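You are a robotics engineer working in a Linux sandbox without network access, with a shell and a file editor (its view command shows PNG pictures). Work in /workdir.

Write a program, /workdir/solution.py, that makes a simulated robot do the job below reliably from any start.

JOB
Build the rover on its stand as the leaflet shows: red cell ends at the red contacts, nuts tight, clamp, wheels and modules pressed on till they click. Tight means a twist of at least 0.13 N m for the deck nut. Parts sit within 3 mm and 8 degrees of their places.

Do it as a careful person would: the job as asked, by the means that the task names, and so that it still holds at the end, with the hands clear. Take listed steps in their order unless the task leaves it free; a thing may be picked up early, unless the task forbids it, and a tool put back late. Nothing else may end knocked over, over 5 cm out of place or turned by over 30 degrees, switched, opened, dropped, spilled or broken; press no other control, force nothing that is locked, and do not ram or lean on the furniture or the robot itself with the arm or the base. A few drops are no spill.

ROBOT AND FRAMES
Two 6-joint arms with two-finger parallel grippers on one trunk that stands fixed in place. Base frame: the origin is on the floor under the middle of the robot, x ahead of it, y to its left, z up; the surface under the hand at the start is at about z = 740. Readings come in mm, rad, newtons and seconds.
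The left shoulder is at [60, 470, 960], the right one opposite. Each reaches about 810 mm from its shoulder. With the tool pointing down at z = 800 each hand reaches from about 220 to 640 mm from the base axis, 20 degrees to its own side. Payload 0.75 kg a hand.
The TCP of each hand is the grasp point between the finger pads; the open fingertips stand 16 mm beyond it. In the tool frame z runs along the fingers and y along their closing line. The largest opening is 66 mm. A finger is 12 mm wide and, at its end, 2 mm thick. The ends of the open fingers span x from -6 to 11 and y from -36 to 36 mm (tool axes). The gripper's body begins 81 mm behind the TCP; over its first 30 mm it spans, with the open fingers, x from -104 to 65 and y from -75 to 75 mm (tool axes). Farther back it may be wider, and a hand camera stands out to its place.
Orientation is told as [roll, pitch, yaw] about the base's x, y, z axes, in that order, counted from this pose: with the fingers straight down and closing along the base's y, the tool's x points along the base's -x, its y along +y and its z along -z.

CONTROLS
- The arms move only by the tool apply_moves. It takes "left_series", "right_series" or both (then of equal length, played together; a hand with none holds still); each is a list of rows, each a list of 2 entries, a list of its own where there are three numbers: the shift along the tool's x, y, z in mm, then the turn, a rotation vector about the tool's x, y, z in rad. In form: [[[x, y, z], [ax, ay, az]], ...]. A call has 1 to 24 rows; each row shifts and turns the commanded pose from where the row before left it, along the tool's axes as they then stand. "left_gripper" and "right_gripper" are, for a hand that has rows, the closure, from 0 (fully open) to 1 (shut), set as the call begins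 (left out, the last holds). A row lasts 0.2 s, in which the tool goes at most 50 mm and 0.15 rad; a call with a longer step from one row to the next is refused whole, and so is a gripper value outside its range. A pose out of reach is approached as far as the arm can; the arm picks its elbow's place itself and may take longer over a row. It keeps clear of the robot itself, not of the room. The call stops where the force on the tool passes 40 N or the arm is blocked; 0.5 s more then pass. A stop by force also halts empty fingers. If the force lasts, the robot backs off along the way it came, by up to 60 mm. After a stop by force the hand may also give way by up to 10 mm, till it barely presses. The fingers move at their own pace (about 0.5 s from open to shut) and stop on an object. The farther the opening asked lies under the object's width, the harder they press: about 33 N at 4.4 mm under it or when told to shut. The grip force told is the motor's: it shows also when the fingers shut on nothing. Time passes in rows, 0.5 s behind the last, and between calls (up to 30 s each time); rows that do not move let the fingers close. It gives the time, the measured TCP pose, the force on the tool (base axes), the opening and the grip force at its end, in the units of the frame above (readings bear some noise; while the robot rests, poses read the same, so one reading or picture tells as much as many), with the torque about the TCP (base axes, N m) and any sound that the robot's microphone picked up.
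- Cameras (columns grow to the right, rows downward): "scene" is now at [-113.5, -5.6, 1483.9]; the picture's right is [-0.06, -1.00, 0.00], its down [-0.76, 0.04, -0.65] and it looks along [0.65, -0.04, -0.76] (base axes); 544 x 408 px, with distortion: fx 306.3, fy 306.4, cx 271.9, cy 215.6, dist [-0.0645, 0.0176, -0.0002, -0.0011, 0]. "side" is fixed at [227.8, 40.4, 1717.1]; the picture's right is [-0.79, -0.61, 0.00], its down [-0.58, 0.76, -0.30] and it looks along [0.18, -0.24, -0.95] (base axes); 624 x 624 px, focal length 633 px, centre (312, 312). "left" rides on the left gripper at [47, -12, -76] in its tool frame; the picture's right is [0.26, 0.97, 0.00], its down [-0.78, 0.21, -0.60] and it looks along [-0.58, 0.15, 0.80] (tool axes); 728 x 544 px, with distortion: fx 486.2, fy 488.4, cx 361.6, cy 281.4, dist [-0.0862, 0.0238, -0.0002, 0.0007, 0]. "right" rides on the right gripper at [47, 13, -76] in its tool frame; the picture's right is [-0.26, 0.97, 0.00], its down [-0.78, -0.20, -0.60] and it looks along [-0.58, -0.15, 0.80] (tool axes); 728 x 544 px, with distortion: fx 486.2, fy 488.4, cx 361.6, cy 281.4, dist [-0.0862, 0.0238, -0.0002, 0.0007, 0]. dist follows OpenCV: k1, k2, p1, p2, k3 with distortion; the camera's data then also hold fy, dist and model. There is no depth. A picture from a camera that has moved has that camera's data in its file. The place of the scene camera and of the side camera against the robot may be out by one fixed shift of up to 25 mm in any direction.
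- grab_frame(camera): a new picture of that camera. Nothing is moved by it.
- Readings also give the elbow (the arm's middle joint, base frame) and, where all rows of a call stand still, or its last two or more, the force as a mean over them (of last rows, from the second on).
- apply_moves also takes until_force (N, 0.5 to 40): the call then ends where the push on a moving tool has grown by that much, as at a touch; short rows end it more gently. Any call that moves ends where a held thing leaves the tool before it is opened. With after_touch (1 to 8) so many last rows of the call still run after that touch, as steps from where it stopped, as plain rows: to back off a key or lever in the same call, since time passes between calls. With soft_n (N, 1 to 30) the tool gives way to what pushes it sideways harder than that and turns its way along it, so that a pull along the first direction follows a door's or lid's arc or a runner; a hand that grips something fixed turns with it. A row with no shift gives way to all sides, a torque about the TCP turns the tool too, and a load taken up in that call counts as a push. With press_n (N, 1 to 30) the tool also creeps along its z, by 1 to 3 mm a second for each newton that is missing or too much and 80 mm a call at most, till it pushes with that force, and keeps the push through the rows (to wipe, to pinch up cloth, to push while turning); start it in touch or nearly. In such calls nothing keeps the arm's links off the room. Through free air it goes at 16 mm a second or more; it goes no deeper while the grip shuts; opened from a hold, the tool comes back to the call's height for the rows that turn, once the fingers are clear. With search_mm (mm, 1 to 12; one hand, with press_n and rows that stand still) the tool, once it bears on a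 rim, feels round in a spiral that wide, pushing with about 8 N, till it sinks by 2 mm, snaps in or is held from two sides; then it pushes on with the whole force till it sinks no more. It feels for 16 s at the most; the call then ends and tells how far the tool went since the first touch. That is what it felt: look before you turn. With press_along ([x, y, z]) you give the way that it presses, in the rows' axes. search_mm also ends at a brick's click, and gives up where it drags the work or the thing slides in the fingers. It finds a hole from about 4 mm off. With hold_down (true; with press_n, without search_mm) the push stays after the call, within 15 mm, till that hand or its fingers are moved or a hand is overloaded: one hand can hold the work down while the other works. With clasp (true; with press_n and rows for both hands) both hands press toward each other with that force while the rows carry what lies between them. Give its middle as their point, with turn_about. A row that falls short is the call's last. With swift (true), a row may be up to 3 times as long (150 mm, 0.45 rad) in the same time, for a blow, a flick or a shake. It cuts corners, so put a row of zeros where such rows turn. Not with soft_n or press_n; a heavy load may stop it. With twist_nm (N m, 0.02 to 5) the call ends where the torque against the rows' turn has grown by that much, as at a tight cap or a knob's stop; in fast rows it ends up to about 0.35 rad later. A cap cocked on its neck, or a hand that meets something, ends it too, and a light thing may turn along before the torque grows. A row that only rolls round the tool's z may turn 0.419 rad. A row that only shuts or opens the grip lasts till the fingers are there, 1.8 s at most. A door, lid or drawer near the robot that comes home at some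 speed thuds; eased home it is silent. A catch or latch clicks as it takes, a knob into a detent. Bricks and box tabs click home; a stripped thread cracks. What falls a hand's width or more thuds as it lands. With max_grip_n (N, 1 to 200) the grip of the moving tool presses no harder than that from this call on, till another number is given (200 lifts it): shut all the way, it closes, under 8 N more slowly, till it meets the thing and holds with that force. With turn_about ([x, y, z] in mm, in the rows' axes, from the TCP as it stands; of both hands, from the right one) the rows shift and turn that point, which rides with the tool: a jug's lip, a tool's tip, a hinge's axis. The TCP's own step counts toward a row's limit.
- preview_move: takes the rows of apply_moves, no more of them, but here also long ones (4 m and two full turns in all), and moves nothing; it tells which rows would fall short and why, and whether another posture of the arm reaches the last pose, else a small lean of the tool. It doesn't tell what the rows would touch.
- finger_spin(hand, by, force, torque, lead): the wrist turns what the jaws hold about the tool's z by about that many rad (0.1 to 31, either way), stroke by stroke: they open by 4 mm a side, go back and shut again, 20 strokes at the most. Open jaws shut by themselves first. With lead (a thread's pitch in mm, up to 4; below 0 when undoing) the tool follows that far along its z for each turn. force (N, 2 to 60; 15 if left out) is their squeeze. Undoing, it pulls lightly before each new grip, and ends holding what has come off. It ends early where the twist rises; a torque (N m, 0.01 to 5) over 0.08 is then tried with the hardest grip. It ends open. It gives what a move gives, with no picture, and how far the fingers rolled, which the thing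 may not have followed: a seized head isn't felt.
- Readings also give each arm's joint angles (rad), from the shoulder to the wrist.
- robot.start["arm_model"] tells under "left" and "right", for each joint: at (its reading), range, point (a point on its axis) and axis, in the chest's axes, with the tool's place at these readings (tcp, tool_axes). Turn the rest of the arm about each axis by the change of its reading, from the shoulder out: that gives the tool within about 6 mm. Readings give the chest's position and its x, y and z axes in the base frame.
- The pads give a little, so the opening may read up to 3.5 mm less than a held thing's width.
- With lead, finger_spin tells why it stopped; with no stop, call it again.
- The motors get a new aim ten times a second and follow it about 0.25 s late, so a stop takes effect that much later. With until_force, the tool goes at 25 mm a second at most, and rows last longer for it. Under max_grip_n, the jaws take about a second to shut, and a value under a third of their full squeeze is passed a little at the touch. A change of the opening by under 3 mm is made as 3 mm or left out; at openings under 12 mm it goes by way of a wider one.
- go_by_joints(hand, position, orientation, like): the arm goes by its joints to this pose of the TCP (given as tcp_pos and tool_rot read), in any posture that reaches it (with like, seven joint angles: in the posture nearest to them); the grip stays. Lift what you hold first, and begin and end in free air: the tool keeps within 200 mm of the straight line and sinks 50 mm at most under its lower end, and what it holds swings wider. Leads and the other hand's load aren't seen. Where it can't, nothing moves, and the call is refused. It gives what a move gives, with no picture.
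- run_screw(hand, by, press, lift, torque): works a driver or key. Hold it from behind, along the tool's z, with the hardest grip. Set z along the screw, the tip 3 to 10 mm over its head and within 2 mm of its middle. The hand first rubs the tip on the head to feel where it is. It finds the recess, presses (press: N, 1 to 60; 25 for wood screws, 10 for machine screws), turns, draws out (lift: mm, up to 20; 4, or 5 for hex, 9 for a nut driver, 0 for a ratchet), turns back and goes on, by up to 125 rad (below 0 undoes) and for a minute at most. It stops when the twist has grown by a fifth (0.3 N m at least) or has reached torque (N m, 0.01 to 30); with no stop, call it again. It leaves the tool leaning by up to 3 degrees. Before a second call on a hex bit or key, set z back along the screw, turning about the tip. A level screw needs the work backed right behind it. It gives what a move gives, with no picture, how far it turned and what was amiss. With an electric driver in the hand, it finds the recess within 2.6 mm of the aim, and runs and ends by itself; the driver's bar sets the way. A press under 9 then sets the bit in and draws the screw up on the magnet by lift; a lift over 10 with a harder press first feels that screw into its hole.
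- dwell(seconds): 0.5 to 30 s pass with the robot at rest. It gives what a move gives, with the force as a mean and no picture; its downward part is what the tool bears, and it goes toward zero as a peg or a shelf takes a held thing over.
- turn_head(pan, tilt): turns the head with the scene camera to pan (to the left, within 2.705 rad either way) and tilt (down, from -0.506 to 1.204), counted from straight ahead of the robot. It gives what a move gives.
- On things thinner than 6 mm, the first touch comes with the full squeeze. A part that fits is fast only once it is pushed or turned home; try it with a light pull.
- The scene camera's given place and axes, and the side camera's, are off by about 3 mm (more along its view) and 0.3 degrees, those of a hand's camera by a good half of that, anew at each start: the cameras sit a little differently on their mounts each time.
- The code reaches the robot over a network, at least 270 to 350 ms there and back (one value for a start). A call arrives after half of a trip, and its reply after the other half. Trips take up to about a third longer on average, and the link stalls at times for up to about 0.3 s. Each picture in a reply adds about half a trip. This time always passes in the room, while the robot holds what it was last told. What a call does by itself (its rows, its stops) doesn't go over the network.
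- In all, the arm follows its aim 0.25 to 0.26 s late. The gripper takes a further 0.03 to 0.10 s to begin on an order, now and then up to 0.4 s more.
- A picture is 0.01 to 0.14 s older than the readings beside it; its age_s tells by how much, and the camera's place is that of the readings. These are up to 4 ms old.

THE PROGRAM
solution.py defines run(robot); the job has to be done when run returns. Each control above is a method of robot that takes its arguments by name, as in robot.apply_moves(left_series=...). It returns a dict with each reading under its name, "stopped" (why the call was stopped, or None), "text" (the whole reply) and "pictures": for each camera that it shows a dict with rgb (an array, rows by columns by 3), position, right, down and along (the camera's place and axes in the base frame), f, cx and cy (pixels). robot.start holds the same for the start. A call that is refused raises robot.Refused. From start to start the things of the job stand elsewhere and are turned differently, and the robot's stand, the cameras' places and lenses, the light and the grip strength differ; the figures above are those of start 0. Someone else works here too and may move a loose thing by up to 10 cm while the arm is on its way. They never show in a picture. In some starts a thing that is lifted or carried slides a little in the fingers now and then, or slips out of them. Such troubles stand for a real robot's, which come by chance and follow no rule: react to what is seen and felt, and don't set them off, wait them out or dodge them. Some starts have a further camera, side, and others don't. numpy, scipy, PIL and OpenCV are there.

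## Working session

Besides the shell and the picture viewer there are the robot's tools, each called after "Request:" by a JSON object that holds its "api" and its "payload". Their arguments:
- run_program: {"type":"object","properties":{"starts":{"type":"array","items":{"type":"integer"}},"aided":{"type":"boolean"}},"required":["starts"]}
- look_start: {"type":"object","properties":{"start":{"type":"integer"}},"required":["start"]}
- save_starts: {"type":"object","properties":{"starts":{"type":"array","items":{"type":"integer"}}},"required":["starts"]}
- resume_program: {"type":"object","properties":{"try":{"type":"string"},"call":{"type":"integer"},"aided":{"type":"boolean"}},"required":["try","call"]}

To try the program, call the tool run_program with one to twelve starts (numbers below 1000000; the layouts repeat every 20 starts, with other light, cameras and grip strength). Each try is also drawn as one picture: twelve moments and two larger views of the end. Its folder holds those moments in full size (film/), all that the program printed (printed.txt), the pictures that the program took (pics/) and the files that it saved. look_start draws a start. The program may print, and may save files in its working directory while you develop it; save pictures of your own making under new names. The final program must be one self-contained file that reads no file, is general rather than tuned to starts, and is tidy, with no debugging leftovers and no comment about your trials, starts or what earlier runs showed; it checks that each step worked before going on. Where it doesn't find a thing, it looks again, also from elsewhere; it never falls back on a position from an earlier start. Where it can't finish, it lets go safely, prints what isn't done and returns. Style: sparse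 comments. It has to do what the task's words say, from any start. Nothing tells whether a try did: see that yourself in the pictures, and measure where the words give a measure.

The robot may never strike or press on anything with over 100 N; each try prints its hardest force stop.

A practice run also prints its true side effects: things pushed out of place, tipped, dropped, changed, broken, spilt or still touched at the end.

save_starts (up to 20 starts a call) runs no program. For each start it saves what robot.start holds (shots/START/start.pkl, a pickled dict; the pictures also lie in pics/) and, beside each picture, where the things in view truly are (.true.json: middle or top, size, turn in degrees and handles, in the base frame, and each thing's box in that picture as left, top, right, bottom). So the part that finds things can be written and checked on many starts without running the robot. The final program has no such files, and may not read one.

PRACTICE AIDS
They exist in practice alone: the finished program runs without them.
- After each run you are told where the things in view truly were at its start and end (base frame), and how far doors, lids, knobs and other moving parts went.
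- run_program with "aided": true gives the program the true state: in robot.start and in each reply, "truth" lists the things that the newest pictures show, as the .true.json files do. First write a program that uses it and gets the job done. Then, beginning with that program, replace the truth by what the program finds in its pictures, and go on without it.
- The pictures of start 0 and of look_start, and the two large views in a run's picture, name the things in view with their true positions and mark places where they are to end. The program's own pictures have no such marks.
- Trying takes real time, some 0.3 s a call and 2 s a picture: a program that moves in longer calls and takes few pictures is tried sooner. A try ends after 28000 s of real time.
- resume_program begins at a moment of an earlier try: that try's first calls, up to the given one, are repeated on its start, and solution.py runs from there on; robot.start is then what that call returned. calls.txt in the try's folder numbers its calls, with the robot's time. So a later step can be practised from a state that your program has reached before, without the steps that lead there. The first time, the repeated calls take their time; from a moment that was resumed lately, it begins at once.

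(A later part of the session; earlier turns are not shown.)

```bash
cd /workdir; cat src/a_geom.py src/d_arm.py src/e_kit.py
```

```text
"""Builds the rover kit on its stand.

The station and the parts are described by boxes and cylinders. Their edges are fitted to the hand
cameras' pictures, which gives the true pose of the hand and of every part in the station's frame.
Lengths are in mm, angles in rad.
"""
import itertools
from functools import lru_cache

import cv2
import numpy as np
from scipy.linalg import block_diag
from scipy.spatial import ConvexHull
from scipy.spatial.transform import Rotation

cv2.setNumThreads(1)
PI = np.pi
EX, EY, EZ = np.eye(3)
DOWN, ORIGIN = np.diag([-1., 1., -1.]), np.eye(4)


class Trouble(Exception):
    """A step did not work out."""


class Stopped(Trouble):
    """The robot ended a move by itself."""


# ---------------------------------------------------------------- geometry

def rx(a):
    c, s = np.cos(a), np.sin(a)
    return np.array([[1, 0, 0], [0, c, -s], [0, s, c]])


def ry(a):
    c, s = np.cos(a), np.sin(a)
    return np.array([[c, 0, s], [0, 1, 0], [-s, 0, c]])


def rz(a):
    c, s = np.cos(a), np.sin(a)
    return np.array([[c, -s, 0], [s, c, 0], [0, 0, 1]])


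def pose(p=(0, 0, 0), R=None):
    T = np.eye(4)
    T[:3, 3] = p
    if R is not None:
        T[:3, :3] = R
    return T


def inv(T):
    return pose(-T[:3, :3].T @ T[:3, 3], T[:3, :3].T)


def apply(T, P):
    return np.asarray(P, float) @ T[:3, :3].T + T[:3, 3]


def shifted(T, d):
    return pose(T[:3, 3] + d, T[:3, :3])


def norm(v):
    return np.linalg.norm(v, axis=-1)


def unit(v):
    return v / np.maximum(norm(v), 1e-9)[..., None]


def wrap(a, period=2 * PI):
    return (a + period / 2) % period - period / 2


def rotation(v):
    return cv2.Rodrigues(np.asarray(v, float))[0]


def rotvec(R):
    return Rotation.from_matrix(R).as_rotvec()


def step(d):
    """Pose of a small motion [shift, rotation vector]."""
    return pose(d[:3], rotation(d[3:]))


def change(A, B):
    """The motion, in A's axes, that takes A to B."""
    D = inv(A) @ B
    return np.r_[D[:3, 3], rotvec(D[:3, :3])]


def blend(A, B, f):
    return A @ step(change(A, B) * f)


def adjoint(T):
    """Carries a small motion from T's own axes to those that T is given in."""
    R = T[:3, :3]
    return np.block([[R, np.cross(T[:3, 3], R.T).T], [np.zeros((3, 3)), R]])


def spread(shift, turn):
    return np.diag(np.r_[np.ones(3) * shift, np.ones(3) * turn] ** 2)


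def sliding(shift, lever):
    """Covariance of a level slide."""
    return spread([shift, shift, .01], [1e-5, 1e-5, shift / lever])


def heading(v):
    return np.arctan2(v[1], v[0])


def angle(a, b):
    return np.arccos(np.clip(unit(np.asarray(a, float)) @ unit(np.asarray(b, float)), -1, 1))


def swing(a, b):
    """The least rotation that takes direction a to direction b."""
    axis = np.cross(a, b)
    if norm(axis) < 1e-6:
        axis = np.cross(a, EX if abs(a[0]) < .9 else EY)
    return rotation(unit(axis) * angle(a, b))


# ---------------------------------------------------------------- arms

UPPER_ARM, CRANK = np.hypot(60, 300), np.arctan2(60, 300)
FOREARM, HAND, STRETCH, WIDEST = 300., 199.7, 592., 66.
LOW = np.array([-2.4, -1.5, .2, -2.6, .22, -2.95])
HIGH = np.array([2.4, 1.215, 2.6, 2.6, 2.15, 2.95])
STIFFNESS = np.array([250., 280., 220., 65., 75., 65.])
SAG = np.array([0, .0026, .0023, .005, .005, 0])
IDLE_PLAY = np.array([.0025, .001, .0005, .003, .004, .004])
SHIFT_NOISE, TURN_NOISE = .3, .0025
LEVER = np.array([550., 550., 350., 200., 200., 60.])
STILL = [[0., 0., 0.], [0., 0., 0.]]


class Arm:
    """One arm in terms of its own readings.

    Friction lets each joint rest anywhere in a band around its command. The middle and the width of that band
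    are learnt while the arm moves, and commands are led ahead by them.
    """

    def __init__(self, rig, side):
        self.rig, self.side, self.name = rig, side, 'left' if side > 0 else 'right'
        self.shoulder = np.array([60., 470. * side, 960.])
        self.signs = np.array([-side, 1, 1, -side, 1, -side])
        self.band = np.repeat([0., 1.], 6)
        self.doubt = np.diag(np.repeat([.003, .2], 6)) ** 2
        self.aim = self.q = self.width = self.torque = self.force = None
        self.lost, self.lean = True, None

    def links(self, q):
        """Tool pose, and a point and the axis of each joint."""
        waist = rz(q[0])
        fore = waist @ ry(q[1] + q[2])
        rolled = fore @ rz(q[3])
        R = rolled @ ry(q[4]) @ rz(q[5])
        elbow = self.shoulder + waist @ ry(q[1] + CRANK)[:, 2] * UPPER_ARM
        wrist = elbow + fore[:, 2] * FOREARM
        return (pose(wrist + R[:, 2] * HAND, R), np.array([self.shoulder] * 2 + [elbow] + [wrist] * 3),
                np.array([EZ, waist[:, 1], waist[:, 1], fore[:, 2], rolled[:, 1], R[:, 2]]))

    def tool(self, q):
        return self.links(q)[0]

    def jacobian(self, q, point=None):
        T, points, axes = self.links(q)
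        return np.c_[np.cross(axes, (T[:3, 3] if point is None else point) - points), axes].T

    def weight_torque(self, q):
        T, points, axes = self.links(q)
        middles = np.array([points[1:3].mean(0), points[2:4].mean(0), T[:3, 3] - 110 * T[:3, 2]])
        carried = np.array([[0, 0, 0], [1, 1, 1], [0, 1, 1], [0, 0, 1], [0, 0, 1], [0, 0, 0]]) * [7.8, 5.9, 8.8]
        return np.einsum('jm,jmi,ji->j', carried, np.cross(middles - points[:, None], -EZ), axes) / 1000

    def joints(self, T):
        """Joint angles for tool poses, and how far the wrist then is from the shoulder."""
        w = T[..., :3, 3] - T[..., :3, 2] * HAND - self.shoulder
        far = norm(w)
        bend = np.arccos(np.clip((far ** 2 - UPPER_ARM ** 2 - FOREARM ** 2) / (2 * UPPER_ARM * FOREARM), -1, 1))
        q1 = np.arctan2(w[..., 1], w[..., 0])
        q2 = np.arctan2(norm(w[..., :2]), w[..., 2]) - CRANK - np.arctan2(
            FOREARM * np.sin(bend), UPPER_ARM + FOREARM * np.cos(bend))
        pitch = q2 + bend + CRANK
        out, across = np.stack([np.cos(q1), np.sin(q1), 0 * q1], -1), np.stack([-np.sin(q1), np.cos(q1), 0 * q1], -1)
        c, s = np.cos(pitch)[..., None], np.sin(pitch)[..., None]
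        M = np.stack([out * c - EZ * s, across, out * s + EZ * c], -2) @ T[..., :3, :3]
        return np.stack([q1, q2, bend + CRANK, np.arctan2(M[..., 1, 2], M[..., 0, 2]),
                         np.arccos(np.clip(M[..., 2, 2], -1, 1)), np.arctan2(M[..., 2, 1], -M[..., 2, 0])], -1), far

    def read(self, reply):
        def get(key):
            return np.array(reply[self.name + '_' + key], float)
        q = get('joint angles')[[0, 1, 3, 4, 5, 6]] * self.signs
        T, J = self.tool(q), self.jacobian(q)
        told = Rotation.from_euler('xyz', get('tool_rot')).as_matrix() @ DOWN
        miss = np.r_[get('tcp_pos') - T[:3, 3], rotvec(told @ T[:3, :3].T)]
        trust = J.T / np.repeat([.1, .0007], 3) ** 2
        self.q = q + np.linalg.solve(trust @ J + np.eye(6) / .0006 ** 2, trust @ miss)
        self.force, self.width = get('force'), float(get('gripper_width'))
        self.torque = J.T @ np.r_[self.force / 1000, get('moment')]

    def play(self, q, band=None):
        """How far the joints sag from their commands, and the half widths of their bands."""
        band = self.band if band is None else band
        load = self.weight_torque(q)
        return load * SAG + band[..., :6], (np.abs(load) * .0021 + IDLE_PLAY) * band[..., 6:]

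    def order_for(self, q, way=0):
        """The command that brings the joints to q when they move in the given ways (0: keeps them there)."""
        sag, half = self.play(q)
        return q - sag + way * half

    def scatter(self, shift, turn):
        """Covariance of the joints for a scatter of the tool's pose."""
        back = np.linalg.inv(self.jacobian(self.q))
        return back @ spread(shift, turn) @ back.T

    def learn(self, before, turned):
        sag, half = self.play(self.q)
        moved, off = self.q - before, self.q - self.command - sag
        travel = np.abs(moved) @ LEVER
        self.doubt[:6, :6] += np.diag(IDLE_PLAY + half / 3) ** 2 * min(.06 + travel / 400, .4) ** 2
        self.doubt[:6, :6] += self.scatter(.05, TURN_NOISE * 1.3 * turned)
        self.doubt[6:, 6:] += np.eye(6) * (.01 + min(travel / 4000, .05)) ** 2
        slid = (np.abs(moved) > .0016) & (moved * off < .3 * half * np.abs(moved))
        way = np.where(slid, np.sign(moved), -np.sign(off))
        used = slid | (np.abs(off) > half)
        H = np.c_[np.eye(6), np.diag(-way * half / self.band[6:])][used]
        noise = (self.scatter(SHIFT_NOISE, 0) + np.eye(6) * .0006 ** 2)[used][:, used]
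        gain = self.doubt @ H.T @ np.linalg.inv(H @ self.doubt @ H.T + noise)
        self.band += gain @ (off + way * half)[used]
        self.doubt -= gain @ H @ self.doubt
        self.band[6:] = np.clip(self.band[6:], .4, 1.8)

    @property
    def command(self):
        return self.joints(self.aim)[0]

    def resume(self):
        """Sets the command anew; in free air only."""
        order = self.order_for(self.q)
        self.aim, self.lost = self.tool(order), False
        self.rig.call('go_by_joints', hand=self.name, position=self.aim[:3, 3].tolist(),
                      orientation=Rotation.from_matrix(self.aim[:3, :3] @ DOWN).as_euler('xyz').tolist(),
                      like=np.insert(order * self.signs, 2, 0).tolist())

    def rows(self, orders, pace):
        """Rows of apply_moves that lead through the given commands, each with the pose commanded at its end."""
        rows, aim, q = [], self.aim, self.command
        for goal in orders:
            goal = np.clip(goal, LOW - .06, HIGH + [.1, .004, .1, .1, .04, .08])
            whole, count = change(aim, self.tool(goal)), 1
            straight = norm(whole[3:]) < 1e-5 and norm(whole[:3]) < 40
            while True:
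                poses = [aim @ step(whole * f) if straight else self.tool(q + (goal - q) * f)
                         for f in np.linspace(0, 1, count + 1)]
                steps = np.array([change(a, b) for a, b in zip(poses, poses[1:])])
                over = max(norm(steps[:, :3]).max() / pace, norm(steps[:, 3:]).max() / .145)
                if over <= 1:
                    break
                count = max(count + 1, int(count * over))
            for T in poses[1:]:
                d = change(aim, T)
                d = np.r_[d[:3].round(1), d[3:].round(4) * (not straight)]
                aim = aim @ step(d)
                rows.append(([d[:3].tolist(), d[3:].tolist()], aim))
            q = goal
        return rows

    def play_rows(self, rows, wait=0, width=None, **options):
        """Plays rows; first, the fingers may be given so many rows to take up a width."""
        rows, self.lean = [(STILL, self.aim)] * wait + rows, None
        if width is not None:
            options[self.name + '_gripper'] = float(np.clip(1 - width / WIDEST, 0, 1))
        for first in range(0, len(rows), 24):
            series, aims = zip(*rows[first:first + 24])
            reply = self.rig.call('apply_moves', **{self.name + '_series': list(series)}, **options)
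            self.aim = aims[-1]
            if reply['stopped']:
                self.aim, self.lost = self.tool(self.q), True
                raise Stopped(reply['stopped'])

    def send(self, orders, pace=40., **options):
        self.play_rows(self.rows(orders, pace), **options)

    def roll(self, turn, **options):
        count = int(abs(turn) / .35) + 1
        part = round(turn / count, 4)
        self.play_rows([([STILL[0], [0., 0., part]], self.aim @ pose(R=rz(part * (k + 1)))) for k in range(count)], **options)

    def slide(self, path, pace=40., **options):
        """Moves the joints along a path, making up for their friction."""
        before = [self.q, *path]
        orders = [self.order_for(b, np.clip((b - a) * 250, -1, 1)) for a, b in zip(before, path)]
        self.send(orders, pace, **options)

    def nudge(self, q, point, weights, free=True, force=None):
        """Makes a small move to q. The weights (base axes) tell which errors count at a point of the tool.

        Aims scatter, and more so when they turn. So commands are tried on the friction model first.
        With a force, the command then leans on so that the point pushes with it.
        """
        rng, before = np.random.default_rng(0), self.q
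        J, wanted = self.jacobian(before, apply(self.tool(before), point)), q - before
        sag, half = self.play(before, rng.multivariate_normal(self.band, self.doubt, 24))
        kept = self.aim if self.lean is None else self.tool(self.command - self.lean)
        led = self.tool(self.order_for(before + wanted, np.clip(wanted * 400, -1, 1)))
        options = []
        for turned, aim in enumerate((shifted(kept, J[:3] @ wanted), led)):
            order = self.joints(aim)[0]
            back = np.linalg.inv(self.jacobian(order))
            noise = rng.normal(size=(24, 6)) * np.repeat([SHIFT_NOISE, TURN_NOISE * 1.4 * turned], 3)
            rest, d = order + sag + (noise - noise.mean(0)) @ back.T, np.zeros(3)
            for width in (2.5, 1.2, .5, .2):
                tries = d + rng.normal(size=(200, 3)) * width * np.linspace(0, 1, 200)[:, None] ** .3
                middle = rest + (tries @ back[:, :3].T)[:, None]
                miss = (np.clip(before, middle - half, middle + half) - before - wanted) @ (weights @ J).T
                cost = (miss ** 2).sum(2).mean(1) + .002 * (tries ** 2).sum(1)
                d = tries[cost.argmin()]
            options.append((cost.min() + .06 * turned, turned, shifted(aim, d)))
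        _, turned, aim = min(options, key=lambda o: o[0])
        lean = np.zeros(6) if force is None else J[:3].T @ force / 1000 / STIFFNESS
        self.send([self.joints(aim)[0] + lean], 2.5)
        self.lean = lean if lean.any() else None
        if free:
            self.learn(before, turned)

    def open_to(self, width, wait=3, **options):
        self.play_rows([], wait, width, **options)


class Rig:
    """The robot, with the latest readings of both arms."""

    def __init__(self, robot):
        self.robot, self.clicks = robot, 0
        self.arms = Arm(self, 1), Arm(self, -1)
        for arm in self.arms:
            arm.read(robot.start)

    def call(self, control, **arguments):
        try:
            reply = getattr(self.robot, control)(**arguments)
        except self.robot.Refused as why:
            raise Trouble(f'{control} was refused: {why}')
        for arm in self.arms:
            arm.read(reply)
        heard = reply['text'].lower().partition('heard:')[2].partition('\n')[0]
        self.clicks += 'snap' in heard or 'click' in heard
        return reply

    def picture(self, camera):
        return self.robot.grab_frame(camera=camera)['pictures'][camera]


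# ---------------------------------------------------------------- the kit

GREY, GREEN, BLUE, RED, BLACK = (147, 149, 152), (83, 121, 102), (58, 88, 140), (188, 64, 60), (40, 40, 42)
WHITE, GOLD, STEEL, CREAM = (215, 213, 208), (200, 165, 80), (215, 215, 210), (222, 220, 212)
YELLOW, ORANGE, BRASS, PURPLE = (222, 182, 55), (225, 150, 58), (200, 165, 90), (85, 60, 130)
BOARD, NAVY, SLATE, DARK, CHIP = (55, 110, 77), (25, 45, 55), (45, 75, 115), (52, 50, 51), (60, 61, 65)
BOTH = (-1, 1)
TABLE_Z, FLOOR_Z, MAT_X, MAT_Y = -8., 24.1, (-135.4, 133.4), 350.
STUDS = [(73.05, -34.), (73.05, 34.), (-73.05, -44.), (-73.05, 44.)]
CELL_SEATS = {-21.: -1, -57.: 1}
HOLDER = (19., -308.4)


def around(middle, half):
    return middle - half, middle + half


def disc(at, z, radius, colour):
    return rod(at, around(z, .04), radius, colour)


def socket(x, y, height, wall=2.):
    long_x = (x[0] - wall, x[1] + wall)
    return sum([box(long_x, (v, v + s * wall), (0, height), DARK) + box((u, u + s * wall), y, (0, height), DARK)
                for u, v, s in zip(x, y, BOTH)], [])


def stud(at, base):
    return rod(at, (53.7 - base, 65.3 - base), 2.45, STEEL) + rod(at, (65.3 - base, 67.2 - base), 1.3, STEEL)


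def mat_solids():
    s = plate(MAT_X, around(0, MAT_Y), (TABLE_Z, 0), 10, GREY) + outline((-132.4, 130.1), around(0, 346.4), GOLD)
    fields = [(85.8, 112.1, -220.1, -110.5), (72.9, 109.3, -330.3, -294.7), (-4.3, 64.1, -267.3, -201.6),
              (.9, 33.2, -336.5, -280.7), (-114.4, -32, -277.3, -193.4), (47, 123.2, 111.2, 189.2),
              (-120.4, -82.1, 258.5, 322.2), (-120.4, -82.1, 195.5, 235.2)]
    for side in BOTH:
        fields += [(-51.2, 21.2, *around(side * 146.2, 26)), (-115.2, -62.9, *around(side * 142.1, 19.9))]
        for way in BOTH:
            s += box(around(-89 + way * 19.1, 2.4), around(side * 142.2, 11), (0, 4), DARK)
            s += rod((30.1 + way * 21, -234.3 + side * 19), (0, 14), 2.2, (110, 110, 105))
            for x in (65.2, 105.2):
                s += box(around(x + way * 10.9, 2.3), around(150.2 + side * 24, 4), (0, 5.8), DARK)
    s += sum([box(around(x, 4), around(275, 39.5), (0, 12.2), DARK) for x in (-28.5, 70)], [])
    s += socket(around(HOLDER[0], 5), around(HOLDER[1], 11), 7, 3)
    return s + sum([outline(f[:2], f[2:], WHITE) for f in fields], [])


def chassis_solids():
    z = FLOOR_Z
    s = plate((-83, 83), (-55, 55), (20.1, z), 8.4, BLUE) + plate((38.05, 50.05), (-18, 18), (z, 45.3), 2, BLUE)
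    for x in (1., 69.1):
        s += rod((x, 0), (z, 29), 2.6, STEEL) + disc((x, 0), z, 4.1, BLACK)
    for at in STUDS:
        s += rod(at, (z, 53.7), 2.35, BLUE) + stud(at, 0)
    for g in BOTH:
        s += box((-5.4, -2.5), (g * 26.5, g * 53.7), (z, 32.4), BLUE)
        s += box((58.5, 61.5), (g * 26.5, g * 53.7), (z, 32.4), BLUE)
        s += box((-2.5, 58.5), (g * 26.5, g * 29.6), (z, 37), BLUE)
        s += box((-2.5, 58.5), (g * 50.4, g * 53.7), (z, 29.2), BLUE)
        s += rod((44.05, g * 12), (45.3, 52.5), 2.4, BLUE)
        for x, red in CELL_SEATS.items():
            s += box(around(x, 12), (g * 33.1, g * 36.2), (z, 38.9), RED if g == red else BLACK)
            for way in BOTH:
                s += box(around(x + way * 10.9, 1.3), (g * 19, g * 29), (z, 34.4), BLUE)
    return s


def deck_solids():
    s = plate((-83, 83), (-55, 55), (-2, 0), 8, BOARD) + box(around(45, 3.6), around(-42.2, 3.6), (0, 1), CHIP)
    s += rod((-1, 0), (0, 22.1), 7.8, NAVY) + disc((-1, 0), 22.1, 7, WHITE)
    s += rod((-9, -34), (0, 4.9), 10, DARK) + disc((-9, -34), 4.9, 7.4, BOARD)
    for x, y, half_x, half_y, height in ((54.5, 0, 2.9, 21.4, 4.3), (31.5, 0, 2.9, 25.4, 4.3), (1.5, 33, 2.9, 9.4, 4.3),
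                                         (-19.5, 33, 2.9, 13.4, 4.3), (-61, 0, 4.4, 10.4, 5.8)):
        s += socket(around(x, half_x), around(y, half_y), height)
    return s + sum([disc(at, 0, 3.1, DARK) for at in STUDS], [])


def module_solids(half_x, half_y, rows, long_row, short_row, colour):
    return (plate(around(0, half_x), around(0, half_y), (-1.5, 0), 1.5, colour)
            + box(around(-rows, 2.5), around(0, long_row), (-13.5, -1.5), DARK)
            + box(around(rows, 2.5), around(0, short_row), (-13.5, -1.5), DARK))


class Kind:
    """A sort of part. A round one has its axis along z.

    rests: the part's directions that can point up when it lies on the table; the usual ones first.
    pinches: middle, closing direction and width of each way to hold it.
    flips: turns that leave it as it was.
    """

    def __init__(self, name, shape, colour, rests, pinches, flips=(), round_=False):
        self.name, self.shape, self.colour, self.round = name, shape, colour, round_
        self.rests = [unit(np.array(r, float)) for r in rests]
        self.pinches, self.flips = pinches, [np.eye(3), *flips]
        self.size, self.girth = norm(shape.hull).max(), np.median(np.ptp(shape.hull, axis=0))

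    def alike(self, T, spins=24):
        """The poses that put the part just where T does."""
        turns = [np.eye(3)]
        if self.round:
            level = heading(T[2, :2]) if norm(T[2, :2]) > .02 else -heading(T[:2, 0]) * np.sign(T[2, 2])
            turns = [rz(level + a) for a in np.arange(spins) * 2 * PI / spins]
        return np.array([T @ pose(R=R @ F) for R in turns for F in self.flips])

    def nearest(self, T, like):
        """The pose alike to T that is turned least from another."""
        poses = [T @ pose(R=F) for F in self.flips]
        if self.round:
            poses = [pose(P[:3, 3], swing(like[:3, 2], P[:3, 2]) @ like[:3, :3]) for P in poses]
        return max(poses, key=lambda P: np.trace(P[:3, :3].T @ like[:3, :3]))

    def off(self, T, goal):
        """Distance and angle between two poses of the part."""
        d = change(self.nearest(goal, T), T)
        return norm(d[:3]), norm(d[3:])


MAT, CHASSIS = Shape(mat_solids()), Shape(chassis_solids())
STATION = Shape(mat_solids() + chassis_solids())
TABLE = Shape(box((-203, 600), (-900, 900), (-38, TABLE_Z), GREEN))
BENCH = Shape(mat_solids() + chassis_solids(), box((-200, 165), (-430, 430), (-20, TABLE_Z), GREEN))
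STAND = Shape(box((-42, 77), (-45, 45), (0, 20), BLACK))
SURROUNDS = Shape([(BOX, np.array([165., 0, TABLE_Z]) + ry(.3) @ [80, 0, 170], ry(.3), np.array([80., 250, 170]), WHITE)]
                  + box((168, 330), (255, 600), (TABLE_Z, 45), DARK) + box((200, 330), (-600, -255), (TABLE_Z, 45), DARK))

MOTOR = Kind('motor', Shape(box((-26, 14), (-10, 10), (-11, 11), YELLOW) + rod((0, 0), (-17.3, -8), 4.9, YELLOW, 'y')
                            + rod((0, 0), (-27.8, -16), 3, WHITE, 'y'),
                            rod((0, 0), (-42.3, -26), 9.9, STEEL, 'x') + rod((0, 0), (-46.2, -42.3), 9.9, DARK, 'x'), 1.2),
             YELLOW, [EZ, -EZ, -EY], [((x, 0, z), EY, 20) for x in (-12, -2) for z in (-7.5, -5, 0, 5, 7.5)]
             + [((-18, 0, 0), EZ, 22)])
WHEEL = Kind('wheel', Shape(rod((0, 0), (-8, 8), 25.9, DARK) + disc((0, 0), 8, 20, CREAM) + disc((0, 0), -8, 20, CREAM)
                            + disc((0, 0), 8.05, 4, GREY) + disc((0, 0), -8.05, 7, (235, 130, 85)), bevel=1.5),
             DARK, [EX, EZ, -EZ], [((0, 0, 0), EY, 51.5)], round_=True)
CELL = Kind('cell', Shape(rod((0, 0), (-32.3, 21), 9, ORANGE) + rod((0, 0), (21, 32.3), 9, RED)
                          + disc((0, 0), 32.3, 4.2, STEEL) + disc((0, 0), -32.3, 6.9, STEEL)),
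            ORANGE, [EX, EZ, -EZ], [((0, 0, z), EY, 18) for z in (0, -8, 8)], round_=True)
CLAMP = Kind('clamp', Shape(plate((-7.05, 7.05), (-49.1, 49.1), (-5, 5), 3.4, CREAM)
                            + sum([disc((0, 12 * s), 5 * t, 2.9, DARK) for s in BOTH for t in BOTH], [])),
             CREAM, [EZ, EX], [((0, y, 0), EX, 14.1) for y in (0, -14, 14)] + [((0, 0, 0), EZ, 10)],
             [rx(PI), ry(PI), rz(PI)])
SPACER = Kind('spacer', Shape(rod((0, 0), (-17, 17), 6.5, BRASS) + sum([disc((0, 0), 17 * s, 3.3, (45, 30, 8)) for s in BOTH], [])),
              BRASS, [EZ, EX], [((0, 0, z), EY, 13) for z in (4, 10)], [rx(PI)], True)
NUT = Kind('nut', Shape(rod((0, 0), (-4.1, 4.1), 10.9, DARK) + rod((0, 0), (-8, -4.1), 6.5, DARK)
                        + sum([disc((0, 0), z, 2.8, (42, 32, 12)) for z in (-8, 4.1)], []), bevel=1.),
           DARK, [EZ, -EZ, EX], [((0, 0, z), EY, 21.8) for z in (0, 2)], round_=True)
DECK = Kind('deck', Shape(deck_solids()), BOARD, [EZ], [((-1, 0, 13), rz(a)[:, 0], 15.8) for a in np.arange(12) * PI / 12])
CONTROLLER = Kind('controller', Shape(
    module_solids(14, 26, 11.5, 25, 21, PURPLE) + box((-3.7, 3.7), (17, 25), (0, 3.2), STEEL)
    + box((-6.4, 6.4), (-24, -14.2), (0, 2.5), STEEL) + box(around(0, 4.4), around(2, 4.4), (0, 1), CHIP, PI / 4)),
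    PURPLE, [EZ, -EZ, EX, -EX], [((0, 0, -3.5), EX, 28), ((0, 0, -1), EY, 52)])
DRIVER = Kind('driver', Shape(module_solids(13, 14, 10.5, 13, 9, RED) + box((-6.4, 6.4), (-2.5, 10.5), (0, 8.3), DARK)
                              + rod((0, -9), (0, 7), 2.9, WHITE)),
              RED, [EZ, EX, -EX, EY, -EY, -EZ], [((0, 0, -3.5), EX, 26), ((0, 0, -1), EY, 28)])
SOUNDER = Kind('sounder', Shape(rod((0, 0), (-6, 6), 11, CREAM) + rod((0, 0), (-11.5, -5), 6.9, DARK)
                                + disc((0, 0), 6, 6, GOLD) + disc((0, 0), 6.05, 1.8, DARK), bevel=1.),
               CREAM, [EZ, EX, -EZ], [((0, 0, 0), EY, 22)], round_=True)
RANGE = Kind('range sensor', Shape(turned(plate((-11, 11), (-22.5, 22.5), (-1.6, 0), 1.8, SLATE), ry(PI / 2))
                                   + box((-7.4, .6), (-10, 10), (-25, -11), DARK)
                                   + sum([rod((13 * s, 0), (-12.5, -1.6), 8, STEEL, 'x') for s in BOTH], [])),
             SLATE, [(1, 0, .26), EX, -EX, EZ], [((-.8, 0, 2), EY, 45)])
```

```bash
cd /workdir; cat src/f_world.py src/h_bench.py
```

```text
# ---------------------------------------------------------------- what is known of the bench

FINGER_HULLS = ([(x, y, 19.5) for x in (-3, 7.5) for y in (0, 2)] + [(x, y, -45) for x in (-17, 19.5) for y in (3, 32)],
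                [(x, y, z) for x, z in ((18, -31), (41.5, -64), (-20, -62), (-15, -31)) for y in (3, 40)])
AREA = np.array([[-198., -455.], [150., 455.]])


class Hand:
    """An arm as it truly stands in the station's frame.

    A Kalman filter learns from the arm's pictures where its base stands, how its camera is mounted, and how its
    joints differ from their readings: by an offset, by the load and by the angle. The rest is a passing error.
    """
    BASE, PASSING, MOUNT, OFFSET, LOAD, GAIN = range(6)
    MIDDLE = np.array([0, .8, 1, 0, 1.3, 0])
    REST = spread(.15, .0008)

    def __init__(self, arm, picture, base):
        self.arm, self.side, self.base = arm, arm.side, base
        self.told_mount = inv(arm.tool(arm.q)) @ View(picture).T
        self.errors, self.seen_at = np.zeros((6, 6)), arm.q
        self.cov = block_diag(spread([15, 15, 6], [.008, .008, .03]), self.REST, spread([1.2, 1.2, 1.8], .003),
                              spread(.02, .045), spread(.002, .002), spread(.002, .002))
        self.load = self.grip = self.first_grip = self.pinch = None
        self.idle = arm.joints(pose([270, 440 * arm.side, 1030], DOWN))[0]

    def bend(self, q):
        e = self.errors
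        return e[self.OFFSET] + e[self.LOAD] * self.arm.weight_torque(q) + e[self.GAIN] * (q - self.MIDDLE)

    def tool(self, q=None):
        q = self.arm.q if q is None else q
        return self.base @ self.arm.tool(q + self.bend(q)) @ step(self.errors[self.PASSING])

    @property
    def mount(self):
        return self.told_mount @ step(self.errors[self.MOUNT])

    def joints(self, T):
        ideal = self.arm.joints(inv(self.base) @ T @ inv(step(self.errors[self.PASSING])))[0]
        return ideal - self.bend(ideal - self.bend(ideal))

    @property
    def held(self):
        return self.tool() @ self.grip

    def view(self, picture):
        view = View(picture)
        q = self.arm.q = self.arm.joints(view.T @ inv(self.told_mount))[0]
        keep = np.exp(-np.abs(q - self.seen_at) @ LEVER / 150)
        fade = np.repeat([1, keep, 1, 1, 1, 1], 6)
        self.errors[self.PASSING] *= keep
        self.cov *= np.outer(fade, fade)
        self.cov[6:12, 6:12] += (1.1 - keep ** 2) * self.REST
        view.T, self.seen_at = self.tool() @ self.mount, q
        for hull, side in itertools.product(FINGER_HULLS, BOTH):
            P = (np.array(hull) + [0, self.arm.width / 2, 0]) * [1, side, 1]
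            P = (P[:, None, None] + (P[:, None] - P[:, None, None]) * np.linspace(0, 1, 8)[:, None]).reshape(-1, 3)
            outline_ = cv2.convexHull(np.clip(view.pixel(apply(inv(self.mount), P)), -9000, 9000).astype(np.int32))
            cv2.fillConvexPoly(view.free, outline_, 0)
            cv2.polylines(view.free, [outline_], True, 0, 14)
        return view

    def effects(self):
        """How each error moves the station as the camera sees it."""
        q, tool = self.arm.q, self.tool()
        J = adjoint(self.base) @ self.arm.jacobian(q + self.bend(q), np.zeros(3))
        return -np.hstack([np.eye(6), adjoint(tool), adjoint(tool @ self.mount), J,
                           J * self.arm.weight_torque(q), J * (q - self.MIDDLE)])

    def doubt(self):
        H = self.effects()
        return H @ self.cov @ H.T

    def learn(self, view, station, info):
        H, S = self.effects(), self.doubt()
        gain, camera = self.cov @ H.T @ np.linalg.inv(S), inv(station) @ view.T
        self.cov -= gain @ (S - np.linalg.inv(np.linalg.inv(S) + info)) @ gain.T
        for _ in range(3):
            self.errors += (gain @ change(np.eye(4), self.tool() @ self.mount @ inv(camera))).reshape(6, 6)
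            self.base, self.errors[self.BASE] = step(self.errors[self.BASE]) @ self.base, 0
        view.T = self.tool() @ self.mount

    def unsettle(self, shift):
        """Allows for the station having slid."""
        self.cov[:6, :6] += sliding(shift, 200)


@lru_cache(maxsize=60)
def heights(shape, placed):
    """Lowest corner and cells of a placed shape's height map, at 1 mm."""
    T = np.frombuffer(placed).reshape(4, 4)
    P, scene = apply(T, shape.hull), Scene([(shape, T)])
    low = np.maximum(np.floor(P[:, :2].min(0)), Relief.CORNER).astype(int)
    size = np.maximum(np.minimum(np.ceil(P[:, :2].max(0)) + 1, Relief.CORNER + Relief.SIZE).astype(int) - low, 1)
    cells, eye = np.c_[np.indices(size).reshape(2, -1).T + low, np.zeros(size.prod())], np.array([0, 0, 1e6])
    z = []
    for chunk in np.array_split(unit(cells - eye), 1 + len(cells) // 8000):
        reach, which, _ = scene.cast(eye, chunk)
        z.append(np.where(which >= 0, eye[2] + reach * chunk[:, 2], TABLE_Z))
    return low - Relief.CORNER, np.concatenate(z).reshape(size).astype(np.float32)


class Relief:
    """The height of the highest thing over each spot of the bench, and within some distances of it."""
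    CORNER, SIZE = np.array([-380, -600]), np.array([720, 1200])
    WIDENED = (0, 1, 3, 6, 11, 17)

    def __init__(self, bodies):
        z = np.full(self.SIZE, TABLE_Z, np.float32)
        for shape, T in bodies:
            (i, j), patch = heights(shape, T.tobytes())
            window = z[i:i + patch.shape[0], j:j + patch.shape[1]]
            np.maximum(window, patch[:window.shape[0], :window.shape[1]], out=window)
        layers = [z]
        for r in np.diff(self.WIDENED):
            layers.append(cv2.dilate(layers[-1], (norm(np.indices((2 * r + 1,) * 2).T - r) < r + .3).astype(np.uint8)))
        self.layers = np.array(layers)

    def under(self, P, layer=0):
        i, j = (np.clip((P[..., k] - self.CORNER[k] + .5).astype(int), 0, self.SIZE[k] - 1) for k in (0, 1))
        return self.layers[layer, i, j]

    def dropped(self, shape, T):
        P = apply(T, shape.points)
        return shifted(T, EZ * (self.under(P) - P[:, 2]).max())


class Part:
    def __init__(self, kind, T, views=()):
        self.kind, self.T, self.views = kind, T, list(views)
        self.merit = self.weight = 0.
        self.seat = None

    @property
    def body(self):
        return self.kind.shape, self.T


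def world_spread(T, shift, turn):
    """Covariance, in a pose's own axes, of shifts and turns along the station's axes."""
    A = adjoint(pose(R=T[:3, :3].T))
    return A @ spread(shift, turn) @ A.T


class Finder:
    """Finds loose parts in pictures: by colour, then by colour patterns, then by edges."""
    CELL, LEAST = 4, .2

    def __init__(self):
        self.fixed, self.ground = [(MAT, ORIGIN), (TABLE, ORIGIN), (STAND, ORIGIN)], Relief([(STATION, ORIGIN)])

    def prepare(self, view, bodies):
        """Evens out a picture's light, and notes how well the known things explain it."""
        size = view.free.shape[1] // self.CELL, view.free.shape[0] // self.CELL
        uv = np.indices(size).T.reshape(-1, 2) * self.CELL + (self.CELL - 1) / 2
        scene, rays = Scene(self.fixed + bodies), view.rays(uv)
        reach, which, normal = scene.cast(view.T[:3, 3], rays)
        expected = tones(shaded(scene, which, normal)).reshape(*size[::-1], 3)
        seen = tones(cv2.resize(view.rgb, size, interpolation=cv2.INTER_AREA))
        view.spots = (view.T[:3, 3] + rays * reach[:, None]).reshape(expected.shape).astype(np.float32)
        x, y = view.spots[..., 0], np.abs(view.spots[..., 1])
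        inside = (x > AREA[0, 0]) & (y < AREA[1, 1]) & (x < AREA[1, 0] + 45 * (view.spots[..., 1] < -250))
        view.inside = inside & view.shows(uv).reshape(inside.shape)
        plain = view.inside & (normal[:, 2] > .9).reshape(inside.shape) & (expected[..., 0] > 4.3)
        light = np.median((seen - expected)[plain], 0) * np.ones_like(seen) if plain.any() else 0 * seen
        for blur in (40, 14):
            weight = (plain * np.exp(-2 * misfit(seen - light, expected)))[..., None].astype(np.float32)
            smooth = cv2.GaussianBlur(np.dstack([(seen - expected - light) * weight, weight]), (0, 0), blur)
            light = light + smooth[..., :3] / (smooth[..., 3:] + .02)
        gain = np.exp(-light @ np.linalg.inv(TONES).T).astype(np.float32)
        view.gain, view.coarse = gain, tones(cv2.resize(view.rgb, size, interpolation=cv2.INTER_AREA) * gain)
        near = [np.roll(expected, shift, axis) for shift in (-1, 0, 1) for axis in (0, 1)]
        odd = (np.min([misfit(view.coarse, e, .045, .3, .09) for e in near], 0) * view.inside).astype(np.float32)
        view.unexplained = cv2.morphologyEx(np.minimum(odd, 2.5), cv2.MORPH_OPEN, np.ones((3, 3)))

    def explain(self, view, part):
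        uv = view.project(apply(part.T, part.kind.shape.hull)) / self.CELL
        hull = cv2.convexHull(np.clip(uv, -999, 999).astype(np.int32))
        cv2.fillConvexPoly(view.unexplained, hull, 0)
        cv2.polylines(view.unexplained, [hull], True, 0, 3)

    def evidence(self, view, P, expected):
        """How much better the given tones explain a picture at some points than the known things do."""
        uv = view.project(P)
        small = (uv + .5) / self.CELL - .5
        gain = sample(view.gain, small)
        unlike = unlikeness(tones(sample(view.rgb, uv) * gain), expected, 240 * gain)
        return np.maximum(sample(view.unexplained, small) - unlike, -.8) * view.shows(uv)

    def hints(self, kind, view):
        """Strengths and places of the patches that have a kind's colour."""
        like = np.min([unlikeness(view.coarse, np.array(kind.colour) * f, 240 * view.gain) for f in (1, .6)], 0)
        gain = np.maximum(view.unexplained - like, -.3) * view.inside
        width = kind.girth * view.focal[0] / self.CELL / max(view.T[2, 3], 100)
        gain = cv2.GaussianBlur(gain.astype(np.float32), (0, 0), width * .3)
        peaks = (gain == cv2.dilate(gain, np.ones((int(width) | 1,) * 2))) & (gain > .2) & view.inside
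        P = view.spots[peaks]
        up = view.T[:3, 3] - P
        return zip(gain[peaks], P + up / up[:, 2:] * min(kind.girth * .6, 18))

    def guesses(self, kind, view, place):
        """The resting poses near a place whose colours suit a picture best."""
        eye, found = view.T[:3, 3], []
        grid = np.c_[np.indices((5, 5)).reshape(2, -1).T - 2, np.zeros(25)] * kind.size
        leans = [np.eye(3)]
        for out, edge in ((EX, MAT_X[1]), (-EX, -MAT_X[0]), (EY, MAT_Y), (-EY, MAT_Y)):
            if -6 < place @ out - edge < kind.size + 4:
                leans += [rotation(np.cross(EZ, out) * a) for a in (.35, .7) if a * kind.girth < 18]
        for (n, rest), lean in itertools.product(enumerate(kind.rests), leans):
            for yaw in np.arange(1 if kind.round and abs(rest[2]) > .99 else 24) * PI / 12:
                if n and lean[2, 2] < 1 and kind.rests[n][2] < .99:
                    break
                T = pose(place, lean @ rz(yaw) @ swing(rest, EZ))
                for _ in range(2):
                    T = self.ground.dropped(kind.shape, T)
                    T = pose(eye + (place - eye) * (T[2, 3] - eye[2]) / (place[2] - eye[2]), T[:3, :3])
                P, expected, area = skin(kind.shape, T, eye, 13)
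                shift = np.zeros(3)
                for pitch in (.35, .12, .04)[:2 + (kind.size > 40)]:
                    score = self.evidence(view, P + (shift + grid * pitch)[:, None], expected).sum(1) * area
                    shift = shift + grid[score.argmax()] * pitch
                found.append((score.max() * (1 - .05 * n), n, shifted(T, shift)))
        found.sort(key=lambda f: -f[0])
        chosen = []
        for score, n, T in found:
            if score > .6 * found[0][0] and all(kind.off(T, other)[1] > .33 for _, other in chosen):
                if sum(m == n for m, _ in chosen) < 3:
                    chosen.append((n, self.ground.dropped(kind.shape, T)))
        return chosen[:6]

    def settle(self, kind, T, views, bodies, shift=3., turn=.15):
        """Fits a lying part; one that may lie flat is taken to."""
        others = self.fixed + bodies
        loose = Fit(kind.shape, T, spread(shift, turn), views, others, most=400)
        rest = max([F @ r for r in kind.rests for F in kind.flips], key=lambda r: r @ loose.T[2, :3])
        if kind.round and abs(rest[2]) < .99:
            rest = rz(heading(loose.T[2, :2])) @ rest
        flat = pose(loose.T[:3, 3], swing(loose.T[:3, :3] @ rest, EZ) @ loose.T[:3, :3])
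        sunk = self.ground.dropped(kind.shape, flat)
        lies = abs(sunk[2, 3] - flat[2, 3]) < 3 + 3 * (len(views) == 1)
        if lies:
            eye = views[-1].T[:3, 3]
            flat[:3, 3] = eye + (flat[:3, 3] - eye) * (sunk[2, 3] - eye[2]) / (flat[2, 3] - eye[2])
        tight = Fit(kind.shape, flat, world_spread(flat, [1.5, 1.5, .15 if lies else 2], [.003, .003, .1]), views,
                    others, most=400)
        return tight if tight.score > .9 * loose.score - 3 else loose

    def showing(self, kind, T, views, most=3):
        """The views that show a pose best, from different sides."""
        P = apply(T, kind.shape.hull)
        worth = {v: v.shows(v.project(P)).mean() ** 2 / norm(v.T[:3, 3] - T[:3, 3]) for v in views
                 if v.shows(v.project(P)).mean() > .4}
        chosen = []
        while worth and len(chosen) < most:
            chosen.append(max(worth, key=worth.get))
            sight = chosen[-1].T[:3, 3] - T[:3, 3]
            worth = {v: w * min(1, angle(v.T[:3, 3] - T[:3, 3], sight) / .4) for v, w in worth.items() if v not in chosen}
        return chosen[::-1]

    def rate(self, kind, fit, views):
        """A part as fitted, with how well its edges and colours agree with the pictures."""
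        skins = [skin(kind.shape, fit.T, v.T[:3, 3], 24) for v in views]
        gains = [self.evidence(v, P, expected) for v, (P, expected, _) in zip(views, skins)]
        part, gain = Part(kind, fit.T, views), np.concatenate(gains)
        part.merit = fit.share * np.clip(gain.sum() / max(np.count_nonzero(gain), 1), 0, 1.5) * (fit.count > 20)
        part.weight = fit.share ** 2 * sum(g.sum() * s[2] for g, s in zip(gains, skins)) / len(views) * (fit.count > 20)
        return part

    def identify(self, kind, view, place, views, bodies):
        """The likeliest part of a kind near a place."""
        best, used = Part(kind, pose(place)), []
        while view not in used and len(used) < 2:
            used.append(view)
            for n, T in self.guesses(kind, view, place):
                chosen = self.showing(kind, T, views) or [view]
                part = self.rate(kind, self.settle(kind, T, chosen, bodies), chosen)
                part.weight *= 1 - .05 * n
                best = max(best, part, key=lambda p: p.weight)
            if best.merit > self.LEAST:
                place = apply(best.T, (kind.shape.hull.min(0) + kind.shape.hull.max(0)) / 2)
                view = ([v for v in best.views if v not in used] or [view])[-1]
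        return best

    def search(self, kind, count, views, bodies, least, tries=5):
        """Up to so many parts of a kind that the known things don't account for."""
        hints = sorted([(s, P, v) for v in views for s, P in self.hints(kind, v)], key=lambda h: -h[0])
        tried, found, parts = [], [], []
        for strength, place, view in hints:
            sure = [p for p in found if p.merit > .6]
            if len(sure) >= count or len(tried) >= count + tries:
                break
            if all(norm(place - p.T[:3, 3]) > kind.size + 3 for p in sure) and sum(norm(place - p) < 14 for p in tried) < 2:
                tried.append(place)
                found.append(self.identify(kind, view, place, views, bodies))
        for part in sorted([p for p in found if p.merit > least], key=lambda p: -p.merit):
            if len(parts) < count and all(norm(part.T[:3, 3] - p.T[:3, 3]) > .9 * kind.girth for p in parts):
                parts.append(part)
                for view in views:
                    self.explain(view, part)
        return parts


# ---------------------------------------------------------------- looking and moving about

KIT = {DECK: 1, MOTOR: 2, CELL: 2, CONTROLLER: 1, DRIVER: 1, WHEEL: 2, RANGE: 1, CLAMP: 1, SOUNDER: 1, SPACER: 4, NUT: 4}
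FRAME = Shape(box((-300, 185), (-700, 700), (700, 840), DARK) + sum([rod((60, 470 * s), (840, 1000), 95, DARK) for s in BOTH], []))


class Bench:
    """The two hands, and the things on the table as far as they have been seen."""

    def __init__(self, rig):
        self.rig, self.parts, self.views, self.active = rig, [], [], None
        self.finder, self.chassis = Finder(), Part(Kind('chassis', CHASSIS, BLUE, [EZ], []), ORIGIN)
        self.cells = np.array([(x, y, 5.) for x in np.arange(-185, 161, 15) for y in np.arange(-435, 436, 15)])
        self.hands, self.top, self._relief = [], self.chassis, (None, None)

    def bodies(self, *but):
        held = {hand.load: hand.held for hand in self.hands if hand.load}
        return [(p.kind.shape, held.get(p, p.T)) for p in self.parts + [self.chassis] if p not in but]

    def relief(self, *but):
        base = self.hands[0].base
        frame = pose((base[:3, 3] / 8).round() * 8, rz(round(heading(base[:, 0]) / .03) * .03))
        bodies = [(shape, pose((T[:3, 3] * 2).round() / 2, rotation(rotvec(T[:3, :3]).round(2))))
                  for shape, T in self.bodies(*but, *[hand.load for hand in self.hands])]
        bodies += [(MAT, ORIGIN), (SURROUNDS, ORIGIN), (FRAME, frame)]
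        key = b''.join(T.tobytes() for _, T in bodies)
        if key != self._relief[0]:
            self._relief = key, Relief(bodies)
        return self._relief[1]

    def begin(self):
        """Clears the head's view, finds the station, and lets each hand find it too."""
        rig, start = self.rig, self.rig.robot.start
        self.hands = [Hand(arm, start['pictures'][arm.name], pose([-480, 0, -748])) for arm in rig.arms]
        for hand in self.hands:
            hand.arm.resume()
            hand.arm.slide([hand.idle], width=WIDEST)
        for pan, tilt in ((0, .95), (-.3, .8), (.3, .8)):
            rig.call('turn_head', pan=pan, tilt=tilt)
            view = View(rig.picture('scene'))
            view.T = self.hands[0].base @ view.T
            station, score = rough_fit(BENCH, spread([100, 150, 3], [.005, .005, .25]), view)
            if score > .25:
                break
        else:
            raise Trouble('the station is not to be seen')
        for hand in self.hands:
            hand.base = inv(station) @ hand.base
        for hand in self.hands:
            for k in range(5):
                self.turn_to(np.array([-20, hand.side * (70 - 20 * k), 0]), 290 - 15 * k, [hand], rz(2. * k) @ [.1 * k, 0, -1])
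                view = self.look(hand, True)
                if view.sure:
                    self.views.append(view)
                    break
            else:
                raise Trouble(f'the {hand.arm.name} hand does not find the station')

    def use(self, hand):
        """Sends the other hand out of the way."""
        if self.active not in (None, hand):
            self.rest(self.active)
        self.active = hand

    def rest(self, hand):
        self.go(hand, hand.tool(hand.idle))

    def go(self, hand, tool, pace=45.):
        if hand.arm.lost:
            hand.arm.resume()
        hand.arm.slide(plan_route(hand, self.relief(), tool), pace)

    def turn_to(self, point, distance, hands=None, along=-EZ):
        hand, tool = plan_look(hands or self.hands, self.relief(), point, distance, along)
        self.use(hand)
        if hand.arm.width < WIDEST - 3:
            hand.arm.open_to(WIDEST)
        self.go(hand, tool)
        return hand

    def track(self, shape, T, cov, slip, view, others):
        """Fits a thing that mostly stays put but may have slid; tells also whether it has."""
        fit = Fit(shape, T, cov, [view], others)
        if fit.share < .5 and fit.count > 80:
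            slid = Fit(shape, T, cov + slip, [view], others)
            if slid.share > max(.33, 1.25 * fit.share):
                return slid, True
        return fit, False

    def look(self, hand, first=False):
        """Takes a picture and finds from it where the hand truly is, and the rover, which has play on its stand."""
        view = hand.view(self.rig.picture(hand.arm.name))
        others = self.bodies() + [(TABLE, ORIGIN), (STAND, ORIGIN)]
        if first:
            T = rough_fit(BENCH, hand.doubt(), view)[0]
            for _ in range(4):
                fit = Fit(STATION, T, hand.doubt() / 20, [view], others, tries=3000)
                T = fit.T
        else:
            fit, slid = self.track(MAT, ORIGIN, hand.doubt(), sliding(5, 200), view, others)
            for each in self.hands * slid:
                each.unsettle(5.)
        view.sure, view.fit = fit.share > (.42 if first else .3) and fit.count > 30, [fit]
        if view.sure:
            hand.learn(view, fit.T, fit.info)
        if view.sure or not first:
            self.follow_rover(hand, view)
        return view

    def follow_rover(self, hand, view):
        top, doubt, play = self.top, hand.doubt(), sliding(.4, 70)
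        A = adjoint(inv(top.T))
        fit, slid = self.track(top.kind.shape, top.T, A @ (doubt + play) @ A.T, sliding(2, 70), view,
                               self.bodies(top) + self.finder.fixed)
        view.fit.append(fit)
        if fit.count > 40 and fit.share > .25:
            play, seen, info = sliding(2, 70) if slid else play, fit.T @ inv(top.T), A.T @ fit.info @ A
            error = step(doubt @ np.linalg.solve(doubt + play, change(ORIGIN, seen)))
            hand.learn(view, error, info @ np.linalg.inv(np.eye(6) + play @ info))
            motion = step(change(error, seen))
            for part in [self.chassis] + [p for p in self.parts if p.seat]:
                part.T = motion @ part.T

    def cover(self, views):
        """How well each cell of the table has been seen."""
        seen = np.zeros(len(self.cells))
        for view in views:
            sight_ = self.cells - view.T[:3, 3]
            shown = np.all([view.shows(view.project(self.cells + d)) for d in 14 * np.r_[np.eye(3), -np.eye(3)[:2]]], 0)
            seen += shown * np.clip(2.5 * -unit(sight_)[:, 2] - 1.1, 0, 1) * np.clip((420 - norm(sight_)) / 130, 0, 1)
        return seen

    def scan(self, need, views, most, least=.1):
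        """Looks at the table till its cells have been seen as often as needed."""
        near = np.exp(-.5 * (norm(self.cells[:, None] - self.cells) / 55) ** 2)
        aimed = np.zeros(len(self.cells))
        for _ in range(most):
            lack = near @ np.clip(need - self.cover(views), 0, 1) / near.sum(1).max() / (1 + 2 * aimed)
            if lack.max() < least:
                break
            k = (lack * (1 + 3 * (self.cells[:, 1] * self.active.side > -60) * (lack > least))).argmax()
            aimed += near[k]
            hand = self.turn_to(self.cells[k], 235, along=rz(2.4 * len(views)) @ [.2, 0, -1])
            view = self.look(hand)
            if view.sure:
                views.append(view)
        return views

    def missing(self):
        return {kind: n for kind, count in KIT.items() if (n := count - sum(p.kind is kind for p in self.parts))}

    def recognise(self, views, least=.4):
        for view in views:
            self.finder.prepare(view, self.bodies())
        for kind, count in self.missing().items():
            self.parts += self.finder.search(kind, count, views, self.bodies(), least)

    def survey(self, kind=None):
        """Looks over the whole table, and again from elsewhere while parts (of a kind) are missing."""
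        views, self.views = self.views, []
        for need, most, least in ((1.1, 18, .45), (2.2, 12, .33), (3.3, 10, .2)):
            self.recognise(self.scan(need, views, most), least)
            if kind not in self.missing() if kind else not self.missing():
                break

    def search_near(self, kind, place, views=()):
        """Looks for a part that is not where it was."""
        views, near = list(views), norm(self.cells - place * [1, 1, 0])
        for need, most in ((0, 0), (1.2 * (near < 45), 2), (1.5 * (near < 120), 5)):
            self.recognise(self.scan(need, views, most, .02))
            if kind not in self.missing():
                return
        self.survey(kind)

    def review(self, part, view):
        """Corrects a lying part's pose by a new view; False if it isn't there."""
        finder, kind, others = self.finder, part.kind, self.bodies(part)
        finder.prepare(view, others)
        fit = Fit(kind.shape, part.T, spread(1., .025), [view], finder.fixed + others)
        stayed = finder.rate(kind, fit, [view]).merit > finder.LEAST and kind.off(fit.T, part.T)[0] < 2
        views = finder.showing(kind, part.T, part.views, 2) * int(stayed) + [view]
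        for earlier in views[:-1]:
            finder.prepare(earlier, others)
        found = [finder.identify(kind, view, part.T[:3, 3], views, others)]
        found.append(finder.rate(kind, finder.settle(kind, part.T, views, others), views))
        found[-1].weight *= 1.15
        best = max(found, key=lambda p: p.weight)
        note('review', kind.name, stayed, '%.2f' % best.merit, change(part.T, kind.nearest(best.T, part.T)))
        if best.merit < finder.LEAST:
            return False
        T = kind.nearest(best.T, part.T)
        if kind is WHEEL:
            sides = [T, T @ pose(R=rx(PI))]
            T = max(sides, key=lambda T: sum(finder.evidence(v, *skin(kind.shape, T, v.T[:3, 3], 30)[:2]).sum() for v in views)
                    + 4 * T[:3, 2] @ part.T[:3, 2])
            note('sides', [[round(float(finder.evidence(v, *skin(kind.shape, T, v.T[:3, 3], 30)[:2]).sum())) for v in views] for T in sides], T[:3, 2])
        part.T = Fit(kind.shape, T, world_spread(T, [.25, .25, .1], .003), [view], finder.fixed + others).T
        part.views, part.merit = views, best.merit
        return True
```

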